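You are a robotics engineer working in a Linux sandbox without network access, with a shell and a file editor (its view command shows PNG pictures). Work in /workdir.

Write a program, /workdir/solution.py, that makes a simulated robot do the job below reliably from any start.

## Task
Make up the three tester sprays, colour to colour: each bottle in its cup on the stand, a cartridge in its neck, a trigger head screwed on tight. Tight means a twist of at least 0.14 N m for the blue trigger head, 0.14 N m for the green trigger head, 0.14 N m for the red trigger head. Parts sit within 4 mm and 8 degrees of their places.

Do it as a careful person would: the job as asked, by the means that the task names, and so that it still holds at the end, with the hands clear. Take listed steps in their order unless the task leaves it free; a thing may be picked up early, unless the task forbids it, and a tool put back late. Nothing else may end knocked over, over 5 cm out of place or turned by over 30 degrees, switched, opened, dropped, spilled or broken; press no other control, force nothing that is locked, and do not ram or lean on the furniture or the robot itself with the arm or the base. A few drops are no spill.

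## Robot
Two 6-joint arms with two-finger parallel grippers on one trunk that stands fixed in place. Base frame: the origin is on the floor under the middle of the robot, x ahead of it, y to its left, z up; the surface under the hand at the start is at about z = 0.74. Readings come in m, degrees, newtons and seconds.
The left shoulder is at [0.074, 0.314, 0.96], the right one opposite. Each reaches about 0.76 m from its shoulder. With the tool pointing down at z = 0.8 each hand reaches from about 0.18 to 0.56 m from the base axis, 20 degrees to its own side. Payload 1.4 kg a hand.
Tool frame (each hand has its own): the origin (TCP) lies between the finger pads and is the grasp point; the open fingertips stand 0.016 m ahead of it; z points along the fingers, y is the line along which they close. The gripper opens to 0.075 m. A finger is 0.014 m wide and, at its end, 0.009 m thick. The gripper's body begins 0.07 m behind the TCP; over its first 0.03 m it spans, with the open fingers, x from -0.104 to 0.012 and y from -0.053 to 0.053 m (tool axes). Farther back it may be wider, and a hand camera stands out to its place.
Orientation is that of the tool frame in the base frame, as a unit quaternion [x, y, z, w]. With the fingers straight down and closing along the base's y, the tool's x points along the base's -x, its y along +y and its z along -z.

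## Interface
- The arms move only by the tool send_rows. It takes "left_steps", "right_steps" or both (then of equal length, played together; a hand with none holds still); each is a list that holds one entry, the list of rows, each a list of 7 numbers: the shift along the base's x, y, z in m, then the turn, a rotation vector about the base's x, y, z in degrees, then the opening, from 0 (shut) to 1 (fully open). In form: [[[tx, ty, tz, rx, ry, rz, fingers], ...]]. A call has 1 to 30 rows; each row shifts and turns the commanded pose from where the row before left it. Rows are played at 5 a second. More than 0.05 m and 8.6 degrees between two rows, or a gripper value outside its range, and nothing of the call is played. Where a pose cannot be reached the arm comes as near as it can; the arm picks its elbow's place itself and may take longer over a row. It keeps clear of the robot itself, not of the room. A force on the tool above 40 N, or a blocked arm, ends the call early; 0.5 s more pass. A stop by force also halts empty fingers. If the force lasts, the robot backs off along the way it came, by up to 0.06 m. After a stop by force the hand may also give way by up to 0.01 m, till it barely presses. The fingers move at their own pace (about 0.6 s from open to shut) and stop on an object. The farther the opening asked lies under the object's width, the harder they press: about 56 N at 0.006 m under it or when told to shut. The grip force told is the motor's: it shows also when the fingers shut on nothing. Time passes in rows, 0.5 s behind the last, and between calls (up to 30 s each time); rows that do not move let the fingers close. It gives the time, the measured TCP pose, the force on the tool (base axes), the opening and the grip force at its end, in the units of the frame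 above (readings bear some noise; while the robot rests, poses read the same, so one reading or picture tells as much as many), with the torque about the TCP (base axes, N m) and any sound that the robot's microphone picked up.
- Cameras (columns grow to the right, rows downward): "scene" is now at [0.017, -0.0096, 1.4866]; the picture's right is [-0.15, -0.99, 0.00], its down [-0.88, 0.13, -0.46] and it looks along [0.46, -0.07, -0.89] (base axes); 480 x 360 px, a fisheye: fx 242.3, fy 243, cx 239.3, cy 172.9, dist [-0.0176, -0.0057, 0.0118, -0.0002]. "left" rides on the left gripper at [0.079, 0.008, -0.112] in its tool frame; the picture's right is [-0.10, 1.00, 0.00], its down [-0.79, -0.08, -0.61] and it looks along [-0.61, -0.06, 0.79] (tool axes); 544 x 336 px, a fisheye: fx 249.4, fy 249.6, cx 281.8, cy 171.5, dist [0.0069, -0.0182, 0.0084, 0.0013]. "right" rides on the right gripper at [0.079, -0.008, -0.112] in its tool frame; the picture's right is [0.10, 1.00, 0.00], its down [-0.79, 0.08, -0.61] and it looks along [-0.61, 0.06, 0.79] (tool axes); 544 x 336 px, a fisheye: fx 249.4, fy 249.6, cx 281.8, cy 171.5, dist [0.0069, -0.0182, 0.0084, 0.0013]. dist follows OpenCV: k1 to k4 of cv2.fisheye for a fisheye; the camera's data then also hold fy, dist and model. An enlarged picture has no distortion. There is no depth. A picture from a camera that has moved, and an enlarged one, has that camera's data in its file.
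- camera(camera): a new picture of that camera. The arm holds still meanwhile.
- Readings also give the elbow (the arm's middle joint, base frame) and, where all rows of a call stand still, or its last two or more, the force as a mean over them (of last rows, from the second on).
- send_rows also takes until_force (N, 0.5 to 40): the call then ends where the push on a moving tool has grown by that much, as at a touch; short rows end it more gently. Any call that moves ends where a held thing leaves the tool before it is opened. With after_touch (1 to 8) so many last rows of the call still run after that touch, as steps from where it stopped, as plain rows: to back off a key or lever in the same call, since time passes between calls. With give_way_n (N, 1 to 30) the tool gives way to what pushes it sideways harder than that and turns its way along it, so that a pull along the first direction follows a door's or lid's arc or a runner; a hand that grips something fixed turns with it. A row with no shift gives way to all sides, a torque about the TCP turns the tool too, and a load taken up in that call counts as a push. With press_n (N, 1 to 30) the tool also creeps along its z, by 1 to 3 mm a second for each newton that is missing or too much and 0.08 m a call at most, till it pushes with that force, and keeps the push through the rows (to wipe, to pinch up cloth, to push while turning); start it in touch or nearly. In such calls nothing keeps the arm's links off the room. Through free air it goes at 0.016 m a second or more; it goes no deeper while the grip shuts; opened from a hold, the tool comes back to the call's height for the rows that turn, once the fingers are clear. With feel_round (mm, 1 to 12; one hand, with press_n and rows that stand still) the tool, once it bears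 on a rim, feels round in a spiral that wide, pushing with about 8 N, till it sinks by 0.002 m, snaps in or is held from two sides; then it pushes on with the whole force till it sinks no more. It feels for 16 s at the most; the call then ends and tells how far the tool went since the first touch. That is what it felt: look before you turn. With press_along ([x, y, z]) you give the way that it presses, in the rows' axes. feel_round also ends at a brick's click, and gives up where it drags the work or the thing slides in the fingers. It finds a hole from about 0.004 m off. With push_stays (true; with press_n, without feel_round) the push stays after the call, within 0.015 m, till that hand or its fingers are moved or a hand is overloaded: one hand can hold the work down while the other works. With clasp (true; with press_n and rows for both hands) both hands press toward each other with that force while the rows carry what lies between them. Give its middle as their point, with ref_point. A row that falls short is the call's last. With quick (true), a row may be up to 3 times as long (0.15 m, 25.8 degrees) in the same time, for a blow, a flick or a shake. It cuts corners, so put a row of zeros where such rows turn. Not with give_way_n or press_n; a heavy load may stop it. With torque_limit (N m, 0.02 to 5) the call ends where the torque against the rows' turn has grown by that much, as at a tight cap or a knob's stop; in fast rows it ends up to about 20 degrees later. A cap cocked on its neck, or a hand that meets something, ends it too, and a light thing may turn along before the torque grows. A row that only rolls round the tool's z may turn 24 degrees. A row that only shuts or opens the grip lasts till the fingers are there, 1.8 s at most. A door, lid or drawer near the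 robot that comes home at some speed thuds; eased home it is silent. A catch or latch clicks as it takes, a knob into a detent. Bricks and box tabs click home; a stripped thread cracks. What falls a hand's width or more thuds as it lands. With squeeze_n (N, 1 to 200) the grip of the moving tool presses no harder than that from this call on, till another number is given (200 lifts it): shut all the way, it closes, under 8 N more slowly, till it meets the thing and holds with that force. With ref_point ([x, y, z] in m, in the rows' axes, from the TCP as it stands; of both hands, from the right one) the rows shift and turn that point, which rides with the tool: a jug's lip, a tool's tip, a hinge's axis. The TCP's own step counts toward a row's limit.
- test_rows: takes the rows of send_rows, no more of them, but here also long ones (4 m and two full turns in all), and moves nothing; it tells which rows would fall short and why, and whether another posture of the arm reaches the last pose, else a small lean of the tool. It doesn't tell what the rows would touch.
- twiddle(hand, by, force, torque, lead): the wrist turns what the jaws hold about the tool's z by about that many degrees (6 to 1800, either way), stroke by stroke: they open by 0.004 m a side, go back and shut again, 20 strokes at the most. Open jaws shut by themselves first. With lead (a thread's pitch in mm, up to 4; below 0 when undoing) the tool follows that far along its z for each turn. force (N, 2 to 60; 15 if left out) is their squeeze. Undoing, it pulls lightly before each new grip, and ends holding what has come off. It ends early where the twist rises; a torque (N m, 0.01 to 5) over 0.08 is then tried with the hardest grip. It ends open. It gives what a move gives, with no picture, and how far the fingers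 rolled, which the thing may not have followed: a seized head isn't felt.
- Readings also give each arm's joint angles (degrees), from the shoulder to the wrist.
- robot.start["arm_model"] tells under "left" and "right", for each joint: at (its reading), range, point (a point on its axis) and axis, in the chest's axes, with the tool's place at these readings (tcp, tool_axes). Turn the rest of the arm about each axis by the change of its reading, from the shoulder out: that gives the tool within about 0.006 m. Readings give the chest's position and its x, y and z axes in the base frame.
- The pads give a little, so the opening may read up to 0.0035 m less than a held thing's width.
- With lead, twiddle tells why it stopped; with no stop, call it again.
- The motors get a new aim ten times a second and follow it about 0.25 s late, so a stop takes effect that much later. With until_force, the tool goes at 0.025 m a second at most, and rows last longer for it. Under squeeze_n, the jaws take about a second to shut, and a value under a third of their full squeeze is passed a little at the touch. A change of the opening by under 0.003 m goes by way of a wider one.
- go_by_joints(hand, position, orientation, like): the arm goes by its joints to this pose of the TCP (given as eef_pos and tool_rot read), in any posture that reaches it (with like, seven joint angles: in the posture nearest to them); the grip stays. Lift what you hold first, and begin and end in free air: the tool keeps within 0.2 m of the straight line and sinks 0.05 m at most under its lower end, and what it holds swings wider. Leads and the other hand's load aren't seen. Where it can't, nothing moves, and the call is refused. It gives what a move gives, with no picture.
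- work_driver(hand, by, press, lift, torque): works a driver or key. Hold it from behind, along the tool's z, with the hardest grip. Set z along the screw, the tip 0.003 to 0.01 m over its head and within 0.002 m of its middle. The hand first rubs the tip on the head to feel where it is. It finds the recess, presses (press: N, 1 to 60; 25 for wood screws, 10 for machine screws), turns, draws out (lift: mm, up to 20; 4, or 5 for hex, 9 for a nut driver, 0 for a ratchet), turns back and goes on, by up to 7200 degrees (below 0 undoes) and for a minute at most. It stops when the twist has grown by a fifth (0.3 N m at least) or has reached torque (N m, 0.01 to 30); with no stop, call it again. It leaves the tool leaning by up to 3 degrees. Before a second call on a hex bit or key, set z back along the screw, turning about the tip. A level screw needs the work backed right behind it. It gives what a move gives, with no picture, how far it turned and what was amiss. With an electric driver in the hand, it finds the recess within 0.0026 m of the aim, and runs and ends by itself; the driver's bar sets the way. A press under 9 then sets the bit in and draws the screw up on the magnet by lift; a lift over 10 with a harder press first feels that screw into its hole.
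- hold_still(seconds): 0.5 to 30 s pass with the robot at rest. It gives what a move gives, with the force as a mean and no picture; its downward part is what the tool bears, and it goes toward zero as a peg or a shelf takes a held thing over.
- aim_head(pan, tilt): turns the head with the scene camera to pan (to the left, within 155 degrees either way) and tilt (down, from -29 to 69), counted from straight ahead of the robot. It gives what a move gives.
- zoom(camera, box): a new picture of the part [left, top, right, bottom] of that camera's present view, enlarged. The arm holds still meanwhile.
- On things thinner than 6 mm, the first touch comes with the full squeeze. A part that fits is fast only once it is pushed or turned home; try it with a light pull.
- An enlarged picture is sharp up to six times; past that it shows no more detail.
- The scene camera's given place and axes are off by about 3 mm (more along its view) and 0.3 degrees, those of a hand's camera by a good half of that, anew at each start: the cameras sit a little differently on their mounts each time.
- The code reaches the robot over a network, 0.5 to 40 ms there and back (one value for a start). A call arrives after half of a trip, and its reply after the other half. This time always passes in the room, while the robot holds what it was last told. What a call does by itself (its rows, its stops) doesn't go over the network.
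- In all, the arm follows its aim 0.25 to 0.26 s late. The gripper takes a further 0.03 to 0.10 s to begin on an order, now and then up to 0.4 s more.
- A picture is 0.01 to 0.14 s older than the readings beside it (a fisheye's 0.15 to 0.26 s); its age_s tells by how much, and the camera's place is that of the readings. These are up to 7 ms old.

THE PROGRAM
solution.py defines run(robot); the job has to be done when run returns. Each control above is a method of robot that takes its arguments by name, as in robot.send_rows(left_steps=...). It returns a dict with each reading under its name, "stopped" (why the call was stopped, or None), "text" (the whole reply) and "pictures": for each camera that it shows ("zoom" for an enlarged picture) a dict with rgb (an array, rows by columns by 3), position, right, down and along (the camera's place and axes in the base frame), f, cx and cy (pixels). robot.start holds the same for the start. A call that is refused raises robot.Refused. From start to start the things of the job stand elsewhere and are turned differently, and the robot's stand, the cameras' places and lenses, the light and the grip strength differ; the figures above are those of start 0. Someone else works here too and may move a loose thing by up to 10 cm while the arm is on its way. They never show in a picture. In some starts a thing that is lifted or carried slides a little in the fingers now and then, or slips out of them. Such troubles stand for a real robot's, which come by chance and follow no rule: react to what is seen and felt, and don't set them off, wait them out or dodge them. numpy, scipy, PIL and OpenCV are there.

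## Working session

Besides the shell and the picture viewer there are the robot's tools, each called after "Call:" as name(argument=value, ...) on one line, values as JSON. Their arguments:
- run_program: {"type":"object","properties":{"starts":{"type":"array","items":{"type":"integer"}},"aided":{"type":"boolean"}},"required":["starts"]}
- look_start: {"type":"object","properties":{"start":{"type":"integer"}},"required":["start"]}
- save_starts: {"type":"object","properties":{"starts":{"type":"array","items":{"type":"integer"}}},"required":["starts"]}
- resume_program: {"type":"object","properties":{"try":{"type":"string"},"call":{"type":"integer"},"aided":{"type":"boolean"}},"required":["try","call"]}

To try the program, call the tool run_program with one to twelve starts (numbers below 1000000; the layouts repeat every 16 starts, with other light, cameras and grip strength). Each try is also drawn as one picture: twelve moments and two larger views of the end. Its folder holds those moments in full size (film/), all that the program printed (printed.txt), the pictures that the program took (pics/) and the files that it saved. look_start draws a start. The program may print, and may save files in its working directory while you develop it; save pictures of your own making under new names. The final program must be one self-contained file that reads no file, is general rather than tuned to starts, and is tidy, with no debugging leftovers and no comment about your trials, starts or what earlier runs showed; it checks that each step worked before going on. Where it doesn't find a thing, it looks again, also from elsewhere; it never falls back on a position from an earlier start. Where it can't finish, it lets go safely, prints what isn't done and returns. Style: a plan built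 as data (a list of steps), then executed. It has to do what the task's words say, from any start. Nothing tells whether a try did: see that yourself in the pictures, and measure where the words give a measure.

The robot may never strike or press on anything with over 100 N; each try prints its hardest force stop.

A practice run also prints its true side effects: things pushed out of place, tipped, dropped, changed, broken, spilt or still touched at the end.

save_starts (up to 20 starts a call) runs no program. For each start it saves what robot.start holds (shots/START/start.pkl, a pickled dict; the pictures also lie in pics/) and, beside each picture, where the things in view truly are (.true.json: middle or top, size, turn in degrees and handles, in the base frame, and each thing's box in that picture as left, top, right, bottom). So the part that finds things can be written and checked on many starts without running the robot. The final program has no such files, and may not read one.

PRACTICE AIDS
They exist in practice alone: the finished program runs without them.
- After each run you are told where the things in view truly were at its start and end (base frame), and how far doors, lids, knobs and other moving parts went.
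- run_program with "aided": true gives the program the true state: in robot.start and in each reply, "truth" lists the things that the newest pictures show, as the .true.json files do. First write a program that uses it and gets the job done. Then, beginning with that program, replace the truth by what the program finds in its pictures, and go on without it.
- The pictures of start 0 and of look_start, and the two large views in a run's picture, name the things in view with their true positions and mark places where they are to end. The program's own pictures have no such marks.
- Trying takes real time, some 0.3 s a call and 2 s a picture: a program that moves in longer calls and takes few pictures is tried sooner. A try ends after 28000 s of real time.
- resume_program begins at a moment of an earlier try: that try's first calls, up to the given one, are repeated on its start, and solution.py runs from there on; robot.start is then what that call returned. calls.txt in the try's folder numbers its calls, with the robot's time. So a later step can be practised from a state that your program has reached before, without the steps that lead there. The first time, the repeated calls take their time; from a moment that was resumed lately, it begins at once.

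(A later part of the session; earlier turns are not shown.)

```bash
cd /workdir/src; cat h_plan.py f_cell.py
```

```text
# ---------------------------------------------------------------- finding things, at first and again

def outlooks(cell):
    """Whole pictures of the counter from ever new places, with the hands out of the way."""
    for arm in cell.arms.values():
        back_off(cell, arm)
        travel(cell, arm, aside(arm))
    for pan in (0, 30, -30):
        yield cell.turn_head(pan, 56)
    for arm in cell.arms.values():
        travel(cell, arm, station(arm, 0.30, 0.22, 0, 10))
        yield cell.shoot(arm.eye)
        travel(cell, arm, aside(arm))


def places_for(cell, thing, view):
    """Where a thing may be, as (anchor, pose, deviations); first where it is believed."""
    if thing.name in FIXTURES:
        loose, known = spread((7, 7, 0.1), (0.02, 0.02, 3)), thing.anchor and thing.local
        if known:
            yield cell.counter, known, loose
        for pose in find_fixture(view, thing.name):
            if not known or np.abs(pose.minus(known) / spread(200, 80)).max() < 1:
                yield cell.counter, pose, loose
        return
    holder, loose = holder_of(cell, thing), spread(2, (2, 2, 20 if thing.kind == 'head' else 1))
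    yaw = thing.local.yaw - holder.pose.yaw
    yield *thing.home, loose
    yield holder, upright(mm(z=sunk(thing)), yaw - wrap(yaw, 180) * (thing.kind == 'bottle')), loose


def survey(cell, *lost):
    """Finds stand, board, rack and the `lost` parts, and lets each hand's camera see them."""
    missing = [*cell.fixtures.values(), *lost]
    for view in outlooks(cell):
        missing = [thing for thing in missing if not cell.settle(thing, view, places_for(cell, thing, view))]
        if not missing:
            break
    else:
        raise Trouble(f'the {missing[0].name} is not to be seen')
    for part in cell.parts.values():
        part.home = part.home or (part.anchor, part.local)
    for arm in cell.arms.values():
        for pose in (station(arm, 0.30, 0.33, 0, 15), watch_post(arm, cell.fixtures['stand'])):
            travel(cell, arm, pose)
            predicted = arm.pose  # DEV
            cell.look([cell.shoot(arm.eye)])
            note('moved by', arm.pose.minus(predicted) / spread(1, 1))  # DEV


def recover(cell, part):
    """Keeps hold of a part that is still in the fingers, opens them otherwise, and finds everything anew."""
    in_hand = isinstance(part.anchor, Arm) and abs(part.anchor.grip(0) - KINDS[part.kind].width) < 3.5
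    if not in_hand:
        cell.belief.put(part, None, part.pose, np.zeros(6))
    for arm in cell.arms.values():
        if not arm.held and arm.opening < BODY_OPENING:
            arm.grip(BODY_OPENING)
    survey(cell, *[part] * (not in_hand))


def put_back(cell, arm):
    """Returns the held part to the place that it came from."""
    part = arm.held
    kind, (fixture, place) = KINDS[part.kind], part.home
    goal = fixture.pose @ place @ part.local.inv()
    if part.kind == 'cartridge':
        goal = upright((fixture.pose @ place).p, part.pose.yaw - arm.pose.heading) @ part.local.inv()
    back_off(cell, arm)
    travel(cell, arm, goal.raised(kind.lift))
    arm.line(goal, stride=8, free=False)
    cell.belief.put(part, fixture, place, LOOSENESS[part.kind])
    let_go(arm, kind.opening, kind.rise)


def review(cell):
    """Draws both hands back and looks once more at all that is on the stand."""
    stand = cell.fixtures['stand']
    for arm in cell.arms.values():
        stand_by(cell, arm, stand)
    cell.confirm([cell.shoot(arm.eye) for arm in cell.arms.values()],
                 [stand] + [part for part in cell.riders(stand)[1:] if part.kind == 'head'])


# ---------------------------------------------------------------- the plan

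Step = namedtuple('Step', 'aim act is_done part')
ATTEMPTS = 4


def make_plan(cell):
    """Bottles, then cartridges, then heads; each row begins at the cup farthest from the store that it comes from."""
    def row(kind):
        store = cell.fixtures[SLOTS[kind][0]]
        colours = sorted(COLOURS, key=lambda colour: -np.linalg.norm(cell.parts['cup', colour].pose.p - store.pose.p))
        return [cell.parts[kind, colour] for colour in colours]

    plan = [Step('in its cup', transfer, is_seated, bottle) for bottle in row('bottle')]
    plan += [Step('in its bottle', transfer, is_seated, cartridge) for cartridge in row('cartridge')]
    for head in row('head'):
        plan += [Step('on its bottle', transfer, is_seated, head), Step('tight', tighten, is_tight, head)]
    return plan


def attempt(cell, action, *arguments):
    """Runs an action and tells whether it went without trouble."""
    try:
        action(cell, *arguments)
        return True
    except (Trouble, cell.robot.Refused) as trouble:
        print(f'{action.__name__}: {trouble}')
        note('TROUBLE', action.__name__, trouble)  # DEV
        return False


def execute(cell, plan):
    """Does each step whose colour has come that far, looking anew and trying again after trouble."""
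    for index, step in enumerate(plan):
        if any(not other.is_done(cell, other.part) for other in plan[:index] if other.part.colour == step.part.colour):
            continue
        checkpoint(cell, index, step)  # DEV
        for tried in range(ATTEMPTS):
            if tried and not attempt(cell, recover, step.part):
                continue
            if step.is_done(cell, step.part) or attempt(cell, step.act, step.part) and step.is_done(cell, step.part):
                break
        if isinstance(step.part.anchor, Arm):
            attempt(cell, put_back, step.part.anchor)


def run(robot):
    cell = Workplace(robot)
    if not any(attempt(cell, survey) for _ in range(2)):
        print('Not done: nothing was made up, as the things were not found.')
        return
    plan = make_plan(cell)
    execute(cell, plan)
    attempt(cell, review)
    undone = [f'{step.part.name} {step.aim}' for step in plan if not step.is_done(cell, step.part)]
    print('Not done: ' + ', '.join(undone) if undone else 'All three sprays are made up.')
# ---------------------------------------------------------------- the workplace

FIXTURES = ('stand', 'board', 'rack')
LOOSENESS = {  # how far a part may lie off its place on a fixture
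    'cup': spread(0.05, 0.02),
    'bottle': spread((0.7, 0.7, 0.1), (0.3, 0.3, 1.5)),
    'cartridge': spread((0.7, 0.7, 0.1), (1, 1, 0.01)),
    'head': spread((0.7, 0.7, 0.1), (0.7, 0.7, 6)),
}
CLOSE_MATCH = 0.75
GOOD_MATCH = 0.55
FAIR_MATCH = 0.36


class Part(Body):
    """A cup, bottle, cartridge or trigger head. `home` is the (fixture, pose) where it first stood.

    A head also has the degrees that it was turned on, and how many strokes in a row ended at the tight twist.
    """

    def __init__(self, kind, colour):
        super().__init__(f'{colour} {kind}', part_shape(kind, colour))
        self.kind, self.colour, self.home, self.screwed, self.stops = kind, colour, None, 0.0, 0


class Workplace:
    """The arms, the cameras and the things of the job. A thing whose place is unknown has no anchor."""

    def __init__(self, robot):
        self.robot, self.belief, self.lenses = robot, Belief(), {}
        left, right = (Arm(robot, side, self.belief) for side in ('left', 'right'))
        self.arms, left.other, right.other = {'left': left, 'right': right}, right, left
        self.overhead, self.counter = (self.belief.add(Body(name), np.zeros(6)) for name in ('scene', 'counter'))
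        self.fixtures = {name: self.belief.add(Body(name, fixture_shape(name)), np.zeros(6)) for name in FIXTURES}
        self.parts = {(kind, colour): self.belief.add(Part(kind, colour), np.zeros(6))
                      for kind in SLOTS for colour in COLOURS}

    @property
    def things(self):
        """The things whose place is known."""
        roots = [self.counter, *self.arms.values()]
        return [body for body in [*self.fixtures.values(), *self.parts.values()] if any(map(body.rides_on, roots))]

    def riders(self, anchor):
        return [body for body in self.things if body.rides_on(anchor)]

    def shoot(self, eye, around=None, radius=None):
        """A whole picture from a camera, or an enlarged one of what lies within `radius` mm of a point."""
        if around is None:
            picture = self.robot.camera(camera=eye.name)['pictures'][eye.name]
            view = self.lenses[eye.name] = View(picture, eye)
        else:
            lens = self.lenses[eye.name]
            half = np.clip(lens.f[0] * radius * MM / np.linalg.norm(around - eye.pose.p), 36, 150)
            centre = np.clip(lens.project(around), half, lens.size - half)
            frame = [int(round(edge)) for edge in (*(centre - half), *(centre + half))]
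            picture = self.robot.zoom(camera=eye.name, box=frame)['pictures']['zoom']
            view = View(picture, eye, lens.white)
        if eye is not self.overhead:
            eye.anchor.take_picture_reading(picture)
        return view

    def look(self, views, unsure=(), bodies=None):
        """Fits all things to these views. The `unsure` ones, and what rides on them, are searched for."""
        scene = self.things + list(self.arms.values())
        moving = list(unsure) + list(self.arms.values())
        steady = [body for body in self.things if not any(map(body.rides_on, moving))]
        searches = [([view], steady) for view in views if steady] + [(views, self.riders(body)) for body in unsure]
        for arm in self.arms.values():
            self.belief.fade(arm.slots[12:], np.full(6, 0.98), JOINT_PLAY)
        traces = fit(self.belief, views, bodies or self.things, scene, searches)
        note_look(self, views, traces)  # DEV
        return traces

    def confirm(self, views, wanted, unsure=()):
        """Looks, and keeps what was learned only if each wanted thing is seen about where it was believed.

        Unless all matches at once, it allows the joints more play, and then the wanted things a slide.
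        """
        before, best = self.belief.save(), (-np.inf,)
        for play, slide in ((0.0, 0.0), (0.7, 0.0), (0.7, 1.0)):
            self.belief.restore(before)
            for arm in self.arms.values():
                arm.loosen(play)
            for body in wanted:
                self.loosen(body, slide)
            traces = self.look(views, wanted if slide else unsure)
            matches = [agreement(traces, *self.riders(body)) for body in wanted]
            overall = [agreement([trace], *self.things) for trace in traces] or [0.0]
            note('confirm', play, slide, [(body.name, int(100 * match)) for body, match in zip(wanted, matches)], np.array(overall))  # DEV
            if np.mean(matches) + np.mean(overall) > best[0] + 0.06:
                best = np.mean(matches) + np.mean(overall), matches, self.belief.save()
                note('SLID' if slide else 'PLAY') if play else 0  # DEV
            if min(matches + overall) > CLOSE_MATCH:
                break
        self.belief.restore(best[2] if min(best[1]) > FAIR_MATCH else before)
        if min(best[1]) <= FAIR_MATCH:
            raise Trouble(f'the {wanted[np.argmin(best[1])].name} is not seen where it should be')

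    def loosen(self, body, share):
        """A thing may have slid: in the fingers, over the counter or in its holder."""
        if isinstance(body.anchor, Arm):
            self.belief.loosen(body, share * spread((4, 0.2, 4), (0.5, 7, 0.5)), np.zeros(3))
            self.belief.spin(body, share * 6)
        elif body.anchor is self.counter:
            self.belief.loosen(body, share * spread((8, 8, 0), (0, 0, 3)))
        elif body.anchor:
            self.belief.loosen(body, share * spread(2, (2, 2, 10 if body.kind == 'head' else 1)))

    def turn_head(self, pan, tilt):
        self.robot.aim_head(pan=pan, tilt=tilt)
        picture = self.robot.camera(camera='scene')['pictures']['scene']
        self.belief.put(self.overhead, None, camera_pose(picture), spread(3, 0.35))
        self.lenses['scene'] = View(picture, self.overhead)
        return self.lenses['scene']

    def stock(self, fixture, view):
        """Puts parts on a fixture's places, in the order of colours that the picture shows."""
        for kind, (name, slots) in SLOTS.items():
            if name == fixture.name:
                places = [Pose(p=mm(*slot)) for slot in slots]

                def likeness(place, colour):
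                    solids = self.parts[kind, colour].solids[:2]
                    points = np.concatenate([(solid.corners + solid.centre) / 2 for solid in solids])
                    return view.likeness((fixture.pose @ place).apply(points)[None], solids[0].colour).mean()

                order = max(itertools.permutations(COLOURS), key=lambda order: sum(map(likeness, places, order)))
                for place, colour in zip(places, order):
                    self.belief.put(self.parts[kind, colour], fixture, place, LOOSENESS[kind])

    def match_at(self, thing, view):
        """Takes an enlarged picture of where a thing is believed, and tells how well it and its load match there."""
        corners = corners_of(self.riders(thing))
        middle = (corners.min(0) + corners.max(0)) / 2
        close = self.shoot(view.eye, middle, np.linalg.norm(corners - middle, axis=1).max() / MM + 25)
        traces = self.look([close, view], [thing], self.riders(thing))
        load = [body for body in self.riders(thing) if body is not thing]
        return (agreement(traces, thing) + agreement(traces, *load or [thing])) / 2

    def settle(self, thing, view, places):
        """Tries a thing at each (anchor, pose, deviations), leaves it at the best and tells whether that matches."""
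        before, best = self.belief.save(), (GOOD_MATCH, None)
        for place in places:
            self.belief.restore(before)
            fresh = thing.anchor is None
            self.belief.put(thing, *place)
            if fresh:
                self.stock(thing, view)
            match = self.match_at(thing, view)
            note('try', thing.name, thing.pose.p / MM, 'yaw %.0f' % thing.pose.yaw, 'match %.2f' % match, vs_truth(thing))  # DEV
            if match > best[0]:
                best = match, self.belief.save()
            if match > CLOSE_MATCH and not fresh:
                break
        self.belief.restore(best[1] or before)
        return best[1] is not None
```

```bash
cd /workdir/runs; grep -n -v -E "^ *(creep|look|confirm)" 023_start2013/notes.txt | grep -n -i -E "TROUBLE|grip |step|==" | head -60; wc -l 023_start2013/notes.txt; cat 023_start2013/printed.txt | head -40
```

```text
11:21:    STEP 0 transfer red bottle clock 43.7 call 19
12:22:    grip red bottle left [ 22.55 -20.    35.  ]
16:45:    at grip [ 0.41 -1.22  1.48 -0.04 -0.08 -0.39]
32:83:    STEP 1 transfer green bottle clock 107.1 call 57
33:84:    grip green bottle left [ 23.1 -20.   30. ]
36:92:    at grip [ 0.17  1.28  1.21 -0.05  0.08  0.15]
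50:118:    STEP 2 transfer blue bottle clock 148.2 call 83
51:119:    grip blue bottle left [ 23.47 -20.    25.  ]
54:128:    at grip [ 0.05 -0.44  0.31  0.09  0.2   0.26]
67:155:    STEP 3 transfer red cartridge clock 190.8 call 110
68:156:    grip red cartridge left [  2.93 -50.    55.  ]
71:164:    at grip [ 0.01  0.09  1.66  0.22 -0.17  0.31]
89:211:    STEP 4 transfer green cartridge clock 245.4 call 152
90:212:    grip green cartridge left [ 24.24 -10.    25.  ]
93:220:    at grip [ 0.26  0.36  1.4   0.04 -0.26  0.16]
104:243:    STEP 5 transfer blue cartridge clock 293.9 call 178
105:244:    grip blue cartridge left [24.25  0.   25.  ]
108:252:    at grip [ 0.99  0.35  2.02  0.04  0.05 -0.02]
124:293:    STEP 6 transfer blue head clock 356.5 call 207
125:294:    grip blue head right [ 4.88 84.09 50.  ]
129:305:    at grip [-0.36  0.81  0.97  0.24  0.18 -0.05]
140:328:    TROUBLE transfer the right arm cannot reach [0.43 0.15 1.02]
148:343:    TROUBLE transfer the right arm cannot reach [0.41 0.07 1.06]
156:358:    TROUBLE transfer the right arm cannot reach [0.41 0.07 1.06]
164:373:    TROUBLE transfer the right arm cannot reach [0.41 0.07 1.06]
165:374:    TROUBLE put_back the right arm cannot reach [ 0.47 -0.27  1.08]
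166:375:    STEP 8 transfer green head clock 494.3 call 285
167:376:    grip green head right [12.99 84.41 35.  ]
169:378:    TROUBLE transfer the right arm finds no free way to [ 0.43 -0.27  0.95]
180:398:    grip green head right [13.04 84.15 35.  ]
182:400:    TROUBLE transfer the right arm finds no free way to [ 0.43 -0.27  0.95]
192:419:    grip green head right [12.94 84.14 35.  ]
194:421:    TROUBLE transfer the right arm finds no free way to [ 0.43 -0.27  0.95]
204:440:    grip green head right [13.   84.16 35.  ]
206:442:    TROUBLE transfer the right arm finds no free way to [ 0.43 -0.27  0.95]
207:443:    STEP 10 transfer red head clock 601.8 call 339
208:444:    TROUBLE transfer neither hand gets at the red head
218:463:    TROUBLE transfer neither hand gets at the red head
228:482:    TROUBLE transfer neither hand gets at the red head
238:501:    TROUBLE transfer neither hand gets at the red head
506 023_start2013/notes.txt
transfer: the right arm cannot reach [0.43 0.15 1.02]
transfer: the right arm cannot reach [0.41 0.07 1.06]
transfer: the right arm cannot reach [0.41 0.07 1.06]
transfer: the right arm cannot reach [0.41 0.07 1.06]
put_back: the right arm cannot reach [ 0.47 -0.27  1.08]
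transfer: the right arm finds no free way to [ 0.43 -0.27  0.95]
transfer: the right arm finds no free way to [ 0.43 -0.27  0.95]
transfer: the right arm finds no free way to [ 0.43 -0.27  0.95]
transfer: the right arm finds no free way to [ 0.43 -0.27  0.95]
transfer: neither hand gets at the red head
transfer: neither hand gets at the red head
transfer: neither hand gets at the red head
transfer: neither hand gets at the red head
Not done: blue head on its bottle, blue head tight, green head on its bottle, green head tight, red head on its bottle, red head tight
real time 2308 {'send_rows': 1011, 'camera': 331, 'zoom': 298} cpu 300
```

```bash
cd /workdir/src; cat a_geom.py b_shapes.py c_belief.py devkit.py
```

```text
"""Makes up three tester sprays: bottles into cups, cartridges into necks, trigger heads screwed on.

Known shapes are fitted to the edges in the pictures. One Gaussian belief holds the errors of all
things, cameras and arms together, so every look also calibrates the arm that takes it.
"""
import itertools
from collections import namedtuple

import cv2
import numpy as np
from scipy.linalg import block_diag
from scipy.optimize import nnls
from scipy.spatial import ConvexHull
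from scipy.spatial.transform import Rotation

MM = 0.001
DEG = np.pi / 180
UP = np.array([0.0, 0.0, 1.0])
COUNTER = 0.74
COLOURS = ('blue', 'green', 'red')


class Trouble(Exception):
    """A step did not work as it should."""


# ---------------------------------------------------------------- poses

def unit(v):
    return v / np.maximum(np.linalg.norm(v, axis=-1, keepdims=True), 1e-12)


def rot(vector):
    return Rotation.from_rotvec(vector).as_matrix()


def rot_z(degrees):
    return rot(UP * degrees * DEG)


def rotvec(matrix):
    return Rotation.from_matrix(matrix).as_rotvec()


def wrap(degrees, period=360.0):
    return (degrees + period / 2) % period - period / 2


def bearing(vector):
    return np.arctan2(vector[1], vector[0]) / DEG


def mm(x=0.0, y=0.0, z=0.0):
    return np.array([x, y, z], float) * MM


def spread(shift, turn):
    """Six standard deviations, from mm and degrees (one number for all axes, or three)."""
    return np.r_[np.ones(3) * shift * MM, np.ones(3) * turn * DEG]


def lever(arm):
    """Turns a small motion (shift, turn) of one point into that of the point `arm` farther on."""
    matrix = np.eye(6)
    matrix[:3, 3:] = np.cross(np.eye(3), arm).T
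    return matrix


class Pose:
    """A rigid placement: rotation matrix R and position p."""

    def __init__(self, R=None, p=(0, 0, 0)):
        self.R = np.eye(3) if R is None else np.array(R, float)
        self.p = np.array(p, float)

    def __matmul__(self, other):
        return Pose(self.R @ other.R, self.R @ other.p + self.p)

    def inv(self):
        return Pose(self.R.T, -self.R.T @ self.p)

    def apply(self, points):
        return np.asarray(points, float) @ self.R.T + self.p

    def moved(self, step):
        """Shifted by step[:3] and turned about its own origin by step[3:], in the outer axes."""
        step = np.asarray(step, float)
        return Pose(rot(step[3:]) @ self.R if len(step) > 3 else self.R, self.p + step[:3])

    def raised(self, millimetres):
        return self.moved(mm(z=millimetres))

    def minus(self, other):
        return np.r_[self.p - other.p, rotvec(self.R @ other.R.T)]

    def turned(self, degrees, about):
        """Turned about the vertical through the point `about`."""
        return Pose(rot_z(degrees) @ self.R, rot_z(degrees) @ (self.p - about) + about)

    def line_to(self, goal, stride, turn=7.0):
        """Tool poses on the straight way to `goal`, `stride` mm and `turn` degrees apart at most, facing forward."""
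        swing = goal.heading - self.heading
        step = goal.turned(-swing, goal.p).minus(self)
        angle = np.hypot(swing, np.linalg.norm(step[3:]) / DEG)
        count = int(max(np.linalg.norm(step[:3]) / MM / stride, angle / turn)) + 1
        shares = np.arange(1, count + 1) / count
        return [self.moved(step * share).moved(np.r_[0, 0, 0, 0, 0, swing * share * DEG]) for share in shares]

    @property
    def heading(self):
        """Of a tool: the way that it faces, across the line along which its fingers close."""
        return bearing(np.cross(self.R[:, 1], UP))

    @property
    def yaw(self):
        return bearing([self.R[0, 0] + self.R[1, 1], self.R[1, 0] - self.R[0, 1]])

    @property
    def lean(self):
        return np.arccos(np.clip(self.R[2, 2], -1, 1)) / DEG


def upright(p, yaw=0.0):
    return Pose(rot_z(yaw), p)


def tool_axes(heading, tilt):
    """Fingers leaning `tilt` degrees from straight down toward `heading`, closing level."""
    return rot_z(heading) @ rot([0, (180 - tilt) * DEG, 0])


# ---------------------------------------------------------------- shapes, in mm

RGB = {
    'counter': (180, 170, 150), 'wood': (140, 105, 65), 'plate': (55, 60, 70), 'yellow': (190, 190, 30),
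    'red': (165, 35, 30), 'green': (30, 105, 45), 'blue': (35, 70, 150), 'white': (190, 188, 182),
    'clear red': (165, 65, 65), 'clear green': (65, 120, 70), 'clear blue': (70, 90, 160), 'robot': (40, 40, 40),
}
SHEEN = {'red': 110, 'green': 90, 'blue': 110}

CUP_RIM = 31.7
BOTTLE_TOP = 136.0
FLANGE = 41.5
CARTRIDGE_TOP = 53.0
COLLAR_TOP = 29.4
HEAD_TOP = 67.0
TUBE = 98.0
THREAD_TOP = 126.5
THREAD_PITCH = 3.0
THREAD_TURN = 540.0

SLOTS = {  # kind of part: the fixture that it stands on, and its three places there
    'cup': ('stand', [(x, 5.9, 9) for x in (-118, 0, 118)]),
    'bottle': ('board', [(-38, y, 8) for y in (-90, 0, 90)]),
    'cartridge': ('board', [(50, y, 8) for y in (-90, 0, 90)]),
    'head': ('rack', [(0, y, 112) for y in (-90, 0, 90)]),
}


class Solid:
    """A convex solid of one colour. Only traced solids are fitted; the others merely hide things."""

    def __init__(self, corners, colour, traced=True):
        self.corners = np.asarray(corners, float) * MM
        self.colour, self.traced, self.clear = colour, traced, colour.startswith('clear')
        hull = ConvexHull(self.corners)
        _, first, face = np.unique(hull.equations.round(6) + 0.0, axis=0, return_index=True, return_inverse=True)
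        self.planes, face = hull.equations[first], face.ravel()
        self.edges = np.array([
            (*np.delete(hull.simplices[a], k), face[a], face[b])
            for a in range(len(face)) for k, b in enumerate(hull.neighbors[a]) if a < b and face[a] != face[b]])
        self.centre = (self.corners.min(0) + self.corners.max(0)) / 2
        self.radius = np.linalg.norm(self.corners - self.centre, axis=1).max()

    def outline(self, eye):
        """Edges between faces that look toward the eye and faces that look away."""
        front = self.planes[:, :3] @ eye + self.planes[:, 3] > 0
        return self.edges[front[self.edges[:, 2]] != front[self.edges[:, 3]], :2]

    def distance(self, points):
        return (points @ self.planes[:, :3].T + self.planes[:, 3]).max(-1)

    def depth(self, eye, rays):
        """Distance along each unit ray to the solid, inf where it misses."""
        depth = np.full(len(rays), np.inf)
        to_centre = self.centre - eye
        near = to_centre @ to_centre - np.maximum(rays @ to_centre, 0) ** 2 < self.radius ** 2
        if near.any():
            slope = rays[near] @ self.planes[:, :3].T
            t = -(self.planes[:, :3] @ eye + self.planes[:, 3]) / np.where(np.abs(slope) < 1e-12, 1e-12, slope)
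            enter = np.where(slope < 0, t, -np.inf).max(1)
            leave = np.where(slope >= 0, t, np.inf).min(1)
            depth[near] = np.where((enter < leave) & (enter > 0), enter, np.inf)
        return depth


def box(x, y, z, at=(0, 0)):
    """Corners of a box; each of x, y, z is a range or a half width."""
    x, y, z = (side if isinstance(side, tuple) else (-side, side) for side in (x, y, z))
    return [(at[0] + a, at[1] + b, c) for a in x for b in y for c in z]


def ring(radius, z, at=(0, 0), flats=(0, 0)):
    """Corners of a circle, drawn out to a rounded rectangle by `flats`."""
    angles = (np.arange(28) + 0.5) * 2 * np.pi / 28
    way = np.c_[np.cos(angles), np.sin(angles)]
    return [(*point, z) for point in at + radius * way + np.sign(way) * flats]


def drum(radius, low, high, at=(0, 0)):
    return ring(radius, low, at) + ring(radius, high, at)


def slab(profile, half_width, bevel):
    """Corners of an (x, z) profile drawn out along y, with bevelled edges."""
    profile = np.array(profile, float)
    normal = unit(np.roll(profile, -1, 0) - profile)[:, ::-1] * [1, -1]
    normal *= np.sign(np.sum(normal * (profile.mean(0) - profile)))
    before = np.roll(normal, 1, 0)
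    inner = profile + bevel * (normal + before) / (1 + np.sum(normal * before, 1))[:, None]
    layers = [(inner - bevel * normal, half_width - bevel), (inner - bevel * before, half_width - bevel),
              (inner, half_width)]
    return [(x, y, z) for outline, half in layers for x, z in outline for y in (-half, half)]


def fixture_shape(name):
    if name == 'stand':
        return [Solid(box(160, 55, (0, 9)), 'plate'), Solid(box(150, (-51.1, -31.4), (9, 9.2)), 'yellow')]
    if name == 'board':
        holders = [drum(15, 8, 32, slot[:2]) for slot in SLOTS['cartridge'][1]]
        frames = [box(35, 27, (8, 17), slot[:2]) for slot in SLOTS['bottle'][1]]
        return [Solid(corners, 'wood') for corners in [box(85, 135, (0, 8))] + holders + frames]
    shelves = [box(21.9, 135.6, (top - 5.9, top)) for top in (48.5, 112)]
    posts = [box(21.9, 4, (8, 112), (0, y)) for y in (-131.6, 131.6)]
    return [Solid(corners, 'wood') for corners in [box(60, 140, (0, 7.7))] + shelves + posts]


def part_shape(kind, colour):
    if kind == 'cup':
        wall = [(0, 0), (0, CUP_RIM), (2.4, CUP_RIM), (4.65, CUP_RIM - 7), (4.65, 0)]
        ends = [[(s * (33.3 - d), y, z) for d, z in wall for y in (-25.7, 25.7)] for s in (-1, 1)]
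        sides = [[(x, s * (25.7 - d), z) for d, z in wall for x in (-33.3, 33.3)] for s in (-1, 1)]
        return [Solid(corners, colour) for corners in ends + sides]
    if kind == 'bottle':
        belly = ring(11, 0, flats=(15.9, 8.2)) + ring(11, 95.6, flats=(15.9, 8.2)) + ring(14.5, 115.8)
        curve = [(side * x, y) for x, y in ((21.2, 17.5), (16, 19.0), (7, 19.5)) for side in (-1, 1)]
        labels = [Solid([(x, side * y, z) for x, y in curve for z in heights], paint) for side in (-1, 1)
                  for heights, paint in (((39, 57.5), colour), ((57.5, 74.3), 'white'), ((74.3, 90), colour))]
        return [Solid(corners, 'clear ' + colour) for corners in (belly, drum(13.2, 115.8, BOTTLE_TOP))] + labels
    if kind == 'cartridge':
        return [Solid(drum(12.3, FLANGE, CARTRIDGE_TOP), colour), Solid(drum(9.5, 0, FLANGE), colour)]
    collar = drum(17.2, 0, COLLAR_TOP) + drum(18, 1, COLLAR_TOP - 1)
    body = [(-24.2, 48.6), (-24.2, 53.7), (-9.4, HEAD_TOP), (36, HEAD_TOP), (36, 49.3), (11.9, 40.6), (-19.5, 40.6)]
    trigger = [(x, y, z) for x, z in ((24, 42), (33, 42), (39, 15), (36, 15)) for y in (-5, 5)]
    white = [drum(9, COLLAR_TOP, 40.6), box((36, 47), 7, (49, 63)), trigger, drum(2, -TUBE, 0)]
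    return [Solid(collar, colour), Solid(slab(body, 11.8, 1.6), colour)] + [Solid(c, 'white', False) for c in white]


def hand_shape(gap):
    """What the gripper hides in a picture, in its tool frame."""
    finger = [(9, -2, 19), (-9, -2, 19), (0, 9, 19), (15, -2, -72), (15, 34, -72), (-85, -2, -72), (-85, 34, -72)]
    fingers = [[(x, side * (gap / 2 + y), z) for x, y, z in finger] for side in (-1, 1)]
    return [Solid(corners, 'robot', False) for corners in fingers + [box((-106, 22), 75, (-200, -66))]]


def hand_balls(gap):
    """Balls (x, y, z, radius) that cover fingers, gripper and camera, in the tool frame and in m."""
    finger = [(0, 4, 9, 7), (-4, 7, -8, 11), (-10, 10, -26, 17), (-20, 14, -50, 24), (-55, 14, -55, 22)]
    balls = [(x, side * (gap / 2 + y), z, r) for x, y, z, r in finger for side in (-1, 1)]
    balls += [(x, y, -88, 25) for x in (-10, -45, -85) for y in (-38, 0, 38)]
    return np.array(balls + [(-44, 0, -135, 50), (30, 0, -122, 12), (52, 0, -118, 12), (82, 0, -116, 22)]) * MM


# ---------------------------------------------------------------- what is believed about places

class Body:
    """Solids that move together. `local` is their pose on the `anchor` that they ride on, if any."""

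    def __init__(self, name, solids=(), local=None, anchor=None):
        self.name, self.solids, self.local, self.anchor = name, solids, local or Pose(), anchor
        self.slots = None

    @property
    def pose(self):
        return self.local if self.anchor is None else self.anchor.pose @ self.local

    def rides_on(self, other):
        return self is other or (self.anchor is not None and self.anchor.rides_on(other))

    def twist(self):
        """The body's motion, taken at the base origin, for a unit of each of its own errors."""
        axes = np.eye(3) if self.anchor is None else self.anchor.pose.R
        return lever(-self.pose.p) @ block_diag(axes, axes)

    @property
    def state(self):
        return self.local

    @state.setter
    def state(self, state):
        self.local = state

    def nudge(self, step):
        self.local = self.local.moved(step)


def corners_of(bodies):
    return np.concatenate([body.pose.apply(solid.corners) for body in bodies for solid in body.solids])


class Belief:
    """One Gaussian over the errors of all bodies."""

    def __init__(self):
        self.bodies, self.cov = [], np.zeros((0, 0))

    def add(self, body, deviations):
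        body.slots = np.arange(len(self.cov), len(self.cov) + len(deviations))
        self.bodies.append(body)
        self.cov = block_diag(self.cov, np.diag(np.square(deviations)))
        return body

    def twist(self, body):
        twist = np.zeros((6, len(self.cov)))
        while body is not None:
            twist[:, body.slots] = body.twist()
            body = body.anchor
        return twist

    def doubt(self, body, other, point):
        """How errors move `body` against `other` at `point`, and the covariance of that motion."""
        twist = lever(point) @ (self.twist(body) - self.twist(other))
        return twist, twist @ self.cov @ twist.T

    def nudge(self, step):
        for body in self.bodies:
            body.nudge(step[body.slots])

    def fade(self, slots, keep, deviations):
        """Keeps only the share `keep` of what is known about these errors."""
        self.cov[slots] *= np.reshape(keep, (-1, 1))
        self.cov[:, slots] *= keep
        self.cov[slots, slots] += (1 - np.square(keep)) * np.square(deviations)

    def loosen(self, body, deviations, pivot=None):
        """The body may have moved by so much, turning about `pivot` (in its anchor's frame)."""
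        matrix = lever(np.zeros(3) if pivot is None else body.local.p - pivot)
        self.cov[np.ix_(body.slots, body.slots)] += matrix @ np.diag(np.square(deviations)) @ matrix.T

    def spin(self, body, degrees):
        """The body may have turned by so much about its own upright axis."""
        turn = np.r_[0, 0, 0, body.local.R[:, 2] * degrees * DEG]
        self.cov[np.ix_(body.slots, body.slots)] += np.outer(turn, turn)

    def put(self, body, anchor, local, deviations, pivot=None):
        body.anchor, body.local = anchor, local
        self.fade(body.slots, 0.0, 0.0)
        self.loosen(body, deviations, pivot)

    def save(self):
        return self.cov.copy(), [(body.anchor, body.state) for body in self.bodies]

    def restore(self, saved):
        self.cov = saved[0].copy()
        for body, (anchor, state) in zip(self.bodies, saved[1]):
            body.anchor, body.state = anchor, state


import os, pickle, time, sys
np.set_printoptions(precision=2, suppress=True, linewidth=220)
DEV = {'n': 0, 'truth': {}, 'save': True, 'dir': '.', 't0': time.time()}
TRUE_NAMES = {'stand': 'tester stand', 'rack': 'sprayer board'}
MID = {'bottle': 68, 'cartridge': 26.5, 'stand': 20.4, 'rack': 56}
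def overlay(view, traces, scale=1):
    im = cv2.resize(np.clip(view.rgb, 0, 255).astype(np.uint8), None, fx=scale, fy=scale, interpolation=cv2.INTER_CUBIC)
    for t in traces:
        if t.view is view:
            for (u, v), o in zip((view.project(t.points()) + .5) * scale - .5, t.hits(t.bodies)):
                cv2.circle(im, (int(u * 8), int(v * 8)), 7, (0, 255, 255) if o else (255, 0, 255), -1, cv2.LINE_AA, 3)
    return np.ascontiguousarray(im if view.eye.name == 'scene' else im[::-1, ::-1])
def true_of(body):
    w = body.name.split()
    name = TRUE_NAMES.get(body.name) or {'bottle': '%s tester bottle', 'cartridge': '%s cartridge', 'head': '%s trigger head'}.get(w[-1], '%s') % w[0]
    return DEV['truth'].get(name)
def vs_truth(body):
    t = true_of(body); k = body.name.split()[-1]
    if t is None: return ''
    c = body.pose.apply(mm(11.4, 0, -15.5) if k == 'head' else mm(z=MID[k]))
    return '%s dyaw %.0f lean %.1f/%d' % (((c - t['centre']) / MM).round(1), wrap(body.pose.yaw + 90 * (k == 'head') - t['yaw']), body.pose.lean, t['tilt'])
def short(b): return ''.join(w[0] if len(b.name.split()) > 1 and i == 0 else w[:3] for i, w in enumerate(b.name.split()))
def note_look(cell, views, traces):
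    DEV['n'] += 1
    ag = ' '.join('%s:%d' % (short(b), 100 * a) for b in cell.things for a in [agreement(traces, b)] if 0 < a < 0.7 or b.anchor in cell.arms.values())
    note('look %d %s [%s] %.0fs' % (DEV['n'], '+'.join(v.eye.name + ('' if v.dist is not None else 'Z') for v in views), ag, time.time() - DEV['t0']))
    if DEV['save']:
        ims = [overlay(v, traces) for v in views]; h = max(i.shape[0] for i in ims)
        cv2.imwrite(DEV['dir'] + '/look%03d.jpg' % DEV['n'], np.hstack([np.pad(i, ((0, h - i.shape[0]), (0, 0), (0, 0))) for i in ims])[..., ::-1], [1, 92])
def note(*a):
    if DEV['save']:
        with open('notes.txt', 'a') as f: print('   ', *a, file=f)
    else: print('   ', *a)
class Recorder:
    def __init__(self, robot):
        self.robot, self.start, self.Refused, self.log = robot, robot.start, robot.Refused, []
    def __getattr__(self, name):
        def call(**kw):
            t0 = time.time(); r = getattr(self.robot, name)(**kw); DEV[name] = DEV.get(name, 0) + time.time() - t0
            self.log.append((name, kw, r))
            if DEV.get('trace'): print('      >', name, r.get('clock'))
            digest(r)
            return r
        return call
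    def dump(self):
        DEV['save'] and pickle.dump((self.start, self.log), open('log.pkl', 'wb'))
        print('real time %d' % (time.time() - DEV['t0']), {k: int(DEV[k]) for k in ('send_rows', 'camera', 'zoom') if k in DEV}, 'cpu %d' % time.process_time())
def digest(r):
    t = r.get('truth') or []
    for x in (t['things'] if isinstance(t, dict) else t):
        old = DEV['truth'].get(x['name'])
        loose = x['name'] in ('tester stand', 'sprayer board', 'bottle board') or x['name'].endswith(('tester bottle', 'cartridge', 'trigger head')) and max(old['centre'][2] if old else 0, x['centre'][2]) < {'bottle': .8165, 'cartridge': .78, 'head': .838}[x['name'].split()[-1]]
        if old and loose and np.linalg.norm(np.subtract(old['centre'], x['centre'])) > 0.0025:
            note('MOVED', x['name'], old['centre'], old.get('yaw'), '->', x['centre'], x.get('yaw'))
        DEV['truth'][x['name']] = x
    for l in r.get('text', '').split('\n'):
        if l and 'pictures' in r and not r['pictures'] and not l.startswith(('clock', 'left_', 'right_', 'chest', 'head', 'left joints', 'right joints')): note('!', l[:200])
class Replay:
    class Refused(Exception): pass
    def __init__(self, run):
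        self.start, self.log = pickle.load(open('/workdir/runs/%s/log.pkl' % run, 'rb')); self.i = 0
    def __getattr__(self, name):
        def call(**kw):
            j = self.i
            while self.log[j][0] != name: j += 1
            if name == 'send_rows' and j > self.i: return self.last
            self.i = j + 1; r = self.log[j][2]; digest(r)
            if name == 'send_rows': self.last = r
            return r
        return call
def freeze(cell, name):
    robot = cell.robot
    for o in [cell, *cell.arms.values()]: o.robot = None
    ids = {}
    def enc(o):
        if isinstance(o, (Body, Pose, Belief, View, Chain, Workplace)):
            if id(o) in ids: return ('@ref', ids[id(o)])
            ids[id(o)] = len(ids)
            return ('@obj', ids[id(o)], type(o).__name__, {k: enc(v) for k, v in vars(o).items() if k not in ('solids', 'blurs')})
        if isinstance(o, dict): return {k: enc(v) for k, v in o.items()}
        if isinstance(o, list): return [enc(v) for v in o]
        if isinstance(o, tuple): return ('@tup', [enc(v) for v in o])
        return o
    DEV['save'] and pickle.dump(enc(cell), open(name, 'wb'))
    for o in [cell, *cell.arms.values()]: o.robot = robot
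def thaw(robot, name):
    objs = {}
    def dec(o):
        if isinstance(o, tuple) and o and isinstance(o[0], str) and o[0] == '@ref': return objs[o[1]]
        if isinstance(o, tuple) and o and isinstance(o[0], str) and o[0] == '@obj':
            x = objs[o[1]] = object.__new__(globals()[o[2]])
            for k, v in o[3].items(): x.__dict__[k] = dec(v)
            if o[2] == 'View': x.blurs = {}
            if o[2] in ('Body', 'Part'): x.solids = ()
            return x
        if isinstance(o, tuple) and o and isinstance(o[0], str) and o[0] == '@tup': return tuple(dec(v) for v in o[1])
        if isinstance(o, dict): return {k: dec(v) for k, v in o.items()}
        if isinstance(o, list): return [dec(v) for v in o]
        return o
    cell = dec(pickle.load(open(name, 'rb')))
    for o in [cell, *cell.arms.values()]: o.robot = robot
    for n, b in cell.fixtures.items(): b.solids = fixture_shape(n)
    for k, b in cell.parts.items(): b.solids = part_shape(*k)
    for a in cell.arms.values(): a.solids = hand_shape(a.gap)
    return cell
def checkpoint(cell, k, step):
    note('STEP', k, step.act.__name__, step.part.name, 'clock', max(a.reply['clock'] for a in cell.arms.values()), 'call', len(cell.robot.log))
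    freeze(cell, 'cell%02d.pkl' % k)
```

```bash
cd /workdir/runs; sed -n 293,400p 023_start2013/notes.txt | cut -c1-220
```

```text
    STEP 6 transfer blue head clock 356.5 call 207
    grip blue head right [ 4.88 84.09 50.  ]
    look 66 right [rac:66 gcup:53] 1247s
    confirm 0.0 0.0 [('rack', 91), ('blue head', 100)] [0.9]
    part moved by [ 5.48 -3.61  4.74 -0.49 -0.31  0.48] [-2.8 -2.4  0.3] dyaw 0 lean 0.0/0
    look 67 right [rac:65] 1256s
    confirm 0.0 0.0 [('rack', 91), ('blue head', 100)] [0.9]
    part moved by [ 1.66 -0.03  0.17 -0.09  0.11  0.14] [-2.8 -2.4  0.3] dyaw 0 lean 0.1/0
    look 68 right [ghea:55] 1267s
    confirm 0.0 0.0 [('blue head', 89)] [0.82]
    part moved by [-0.39  1.21  0.73 -0.22 -0.1   0.05] [-2.8 -2.4  0.3] dyaw 0 lean 0.1/0
         creep [ 0.36 -0.81 -0.97 -0.24 -0.18  0.05]
    at grip [-0.36  0.81  0.97  0.24  0.18 -0.05]
    gap 33.9 [-0.16  0.82  1.08  0.25  0.31 -0.18] 53.4 [-4.8 -2.4 -0.7] dyaw 1 lean 0.1/0
    lift 1 [ 0.07 -0.22 -0.97 -0.09  0.42 -0.12] behind 1
    lift 2 [-0.95 -0.72 -0.14 -0.26  0.33 -0.07] behind 1
    lift 4 [ 0.11 -0.42 -3.08 -0.05  0.42  0.04] behind 4
    lift 11 [ 0.66 -0.12  0.6   0.11 -0.24  0.06] behind 4
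    route 3 0
    look 69 right+leftZ [bhea:83] 1296s
    confirm 0.0 0.0 [('stand', 82), ('blue head', 83)] [0.79 0.84]
    slid [ 1.74 -0.15  1.84  2.02 -0.67  1.5 ] gap 33.9 [-3.8  0.   1.2] dyaw -2 lean 0.2/0
         creep [-0.54  1.65 -6.99 -0.15  0.2   0.28]
         creep [-1.39  0.44 -1.1  -0.16  0.21  0.26]
         creep [ 0.79 -1.11  0.84 -0.11  0.15  0.13]
         creep [ 0.96 -1.04  1.26 -0.07  0.12  0.12]
    look 70 right+leftZ [bhea:75] 1322s
    confirm 0.0 0.0 [('stand', 86), ('blue head', 75)] [0.55 0.87]
    look 71 right+leftZ [bhea:45] 1337s
    confirm 0.7 0.0 [('stand', 85), ('blue head', 45)] [0.73 0.84]
    look 72 right+leftZ [bhea:70] 1346s
    confirm 0.7 1.0 [('stand', 86), ('blue head', 70)] [0.79 0.86]
    SLID
    slid [-4.14  0.02 -0.48  0.5  -4.76  0.47] gap 33.9 [-2.7 -0.5 -0.3] dyaw -3 lean 4.4/1
    miss [ 4.94  7.58 -0.37] lean 4.4 sd [2.35 2.69 0.7 ]
    TROUBLE transfer the right arm cannot reach [0.43 0.15 1.02]
    look 73 sceneZ+scene [bcup:32 bhea:0] 1388s
    try stand [436.42  37.59 740.22] yaw -86 match 0.82 [-2.6 -3.4  0.6] dyaw -0 lean 0.0/0
    look 74 sceneZ+scene [bhea:0] 1398s
    try board [456.76 312.53 739.88] yaw -90 match 0.98 
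    look 75 sceneZ+scene [bhea:0] 1405s
    try rack [ 435.45 -260.37  739.91] yaw -87 match 0.97 [-1.6 -3.4 -0.1] dyaw 0 lean 0.0/0
    look 76 left [bhea:0] 1422s
    moved by [ 3.08 -0.75  0.97 -0.1  -0.34 -0.47]
    look 77 left [bhea:0] 1438s
    moved by [-2.1   1.57 -1.54  0.31  0.64  0.77]
    look 78 right [bcup:52 rcup:63 bhea:84] 1451s
    moved by [ 0.61  0.51  1.05  0.2  -0.38  0.7 ]
    look 79 right [bcup:53 bhea:69] 1465s
    moved by [-0.67 -2.53 -1.2  -0.32  0.3  -0.53]
    TROUBLE transfer the right arm cannot reach [0.41 0.07 1.06]
    look 80 sceneZ+scene [bcup:32 bhea:0] 1501s
    try stand [436.47  37.95 740.21] yaw -86 match 0.82 [-2.5 -3.1  0.6] dyaw -0 lean 0.0/0
    look 81 sceneZ+scene [bhea:0] 1509s
    try board [456.69 312.71 739.87] yaw -90 match 0.98 
    look 82 sceneZ+scene [bhea:0] 1514s
    try rack [ 435.76 -259.94  739.92] yaw -87 match 0.98 [-1.2 -2.9 -0.1] dyaw 0 lean 0.0/0
    look 83 left [bhea:0] 1523s
    moved by [ 1.46 -0.9   0.66 -0.16 -0.31 -0.34]
    look 84 left [bhea:0] 1536s
    moved by [-1.53  2.15 -0.97  0.35  0.43  0.74]
    look 85 right [rac:69 bcup:52 rcup:66 bhea:84] 1545s
    moved by [-0.15  1.56  0.74  0.25 -0.24  0.71]
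    look 86 right [bcup:50 bhea:79] 1556s
    moved by [-0.95 -3.67 -1.65 -0.36  0.6  -1.13]
    TROUBLE transfer the right arm cannot reach [0.41 0.07 1.06]
    look 87 sceneZ+scene [bcup:36 bhea:0] 1595s
    try stand [436.66  38.06 740.2 ] yaw -86 match 0.83 [-2.3 -2.9  0.6] dyaw -0 lean 0.0/0
    look 88 sceneZ+scene [bhea:0] 1603s
    try board [456.75 312.81 739.85] yaw -90 match 0.98 
    look 89 sceneZ+scene [bhea:0] 1609s
    try rack [ 435.94 -259.82  739.93] yaw -87 match 0.97 [-1.1 -2.8 -0.1] dyaw 0 lean 0.0/0
    look 90 left [bhea:0] 1619s
    moved by [ 0.5  -0.64  0.19 -0.13 -0.05 -0.26]
    look 91 left [rbot:66 bhea:0] 1633s
    moved by [-1.2   2.07 -0.48  0.32  0.27  0.58]
    look 92 right [bcup:57 rcup:64 bhea:92] 1649s
    moved by [ 0.1   1.82  0.81  0.25 -0.2   0.59]
    look 93 right [bcup:56 bhea:88] 1665s
    moved by [-0.17 -3.18 -0.93 -0.28  0.34 -0.94]
    TROUBLE transfer the right arm cannot reach [0.41 0.07 1.06]
    TROUBLE put_back the right arm cannot reach [ 0.47 -0.27  1.08]
    STEP 8 transfer green head clock 494.3 call 285
    grip green head right [12.99 84.41 35.  ]
    route 122 -11
    TROUBLE transfer the right arm finds no free way to [ 0.43 -0.27  0.95]
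    ! heard: thud
    look 94 sceneZ+scene [bcup:35 bhea:0] 1729s
    try stand [436.78  38.01 740.2 ] yaw -86 match 0.82 [-2.2 -3.   0.6] dyaw -0 lean 0.0/0
    look 95 sceneZ+scene [bhea:0] 1737s
    try board [456.94 312.78 739.84] yaw -90 match 0.98 
    look 96 sceneZ+scene [bhea:0] 1744s
    try rack [ 436.1  -259.91  739.95] yaw -87 match 0.96 [-0.9 -2.9 -0.1] dyaw 0 lean 0.0/0
    look 97 sceneZ+scene [bhea:0] 1749s
    try green head [ 435.61 -259.56  851.93] yaw -87 match 0.97 [-2.  -1.9  0.4] dyaw 0 lean 0.8/0
    look 98 sceneZ+scene [bhea:0 ghea:16] 1754s
    try green head [442.22  36.6  874.62] yaw -83 match 0.16 [  5.7 294.2  23.2] dyaw 4 lean 0.6/0
    look 99 left [bhea:0] 1762s
    moved by [ 0.73 -0.77  0.61 -0.12 -0.2  -0.25]
    look 100 left [rac:69 bhea:0] 1772s
    moved by [-1.52  2.34 -0.58  0.22  0.38  0.66]
    look 101 right [bcup:52 rcup:64 bhea:7] 1782s
    moved by [-0.03  0.9   0.48  0.08 -0.11  0.45]
    look 102 right [bcup:43 bhea:35] 1792s
    moved by [-0.36 -3.81 -0.62 -0.28  0.4  -1.14]
    grip green head right [13.04 84.15 35.  ]
    route 122 -11
    TROUBLE transfer the right arm finds no free way to [ 0.43 -0.27  0.95]
```

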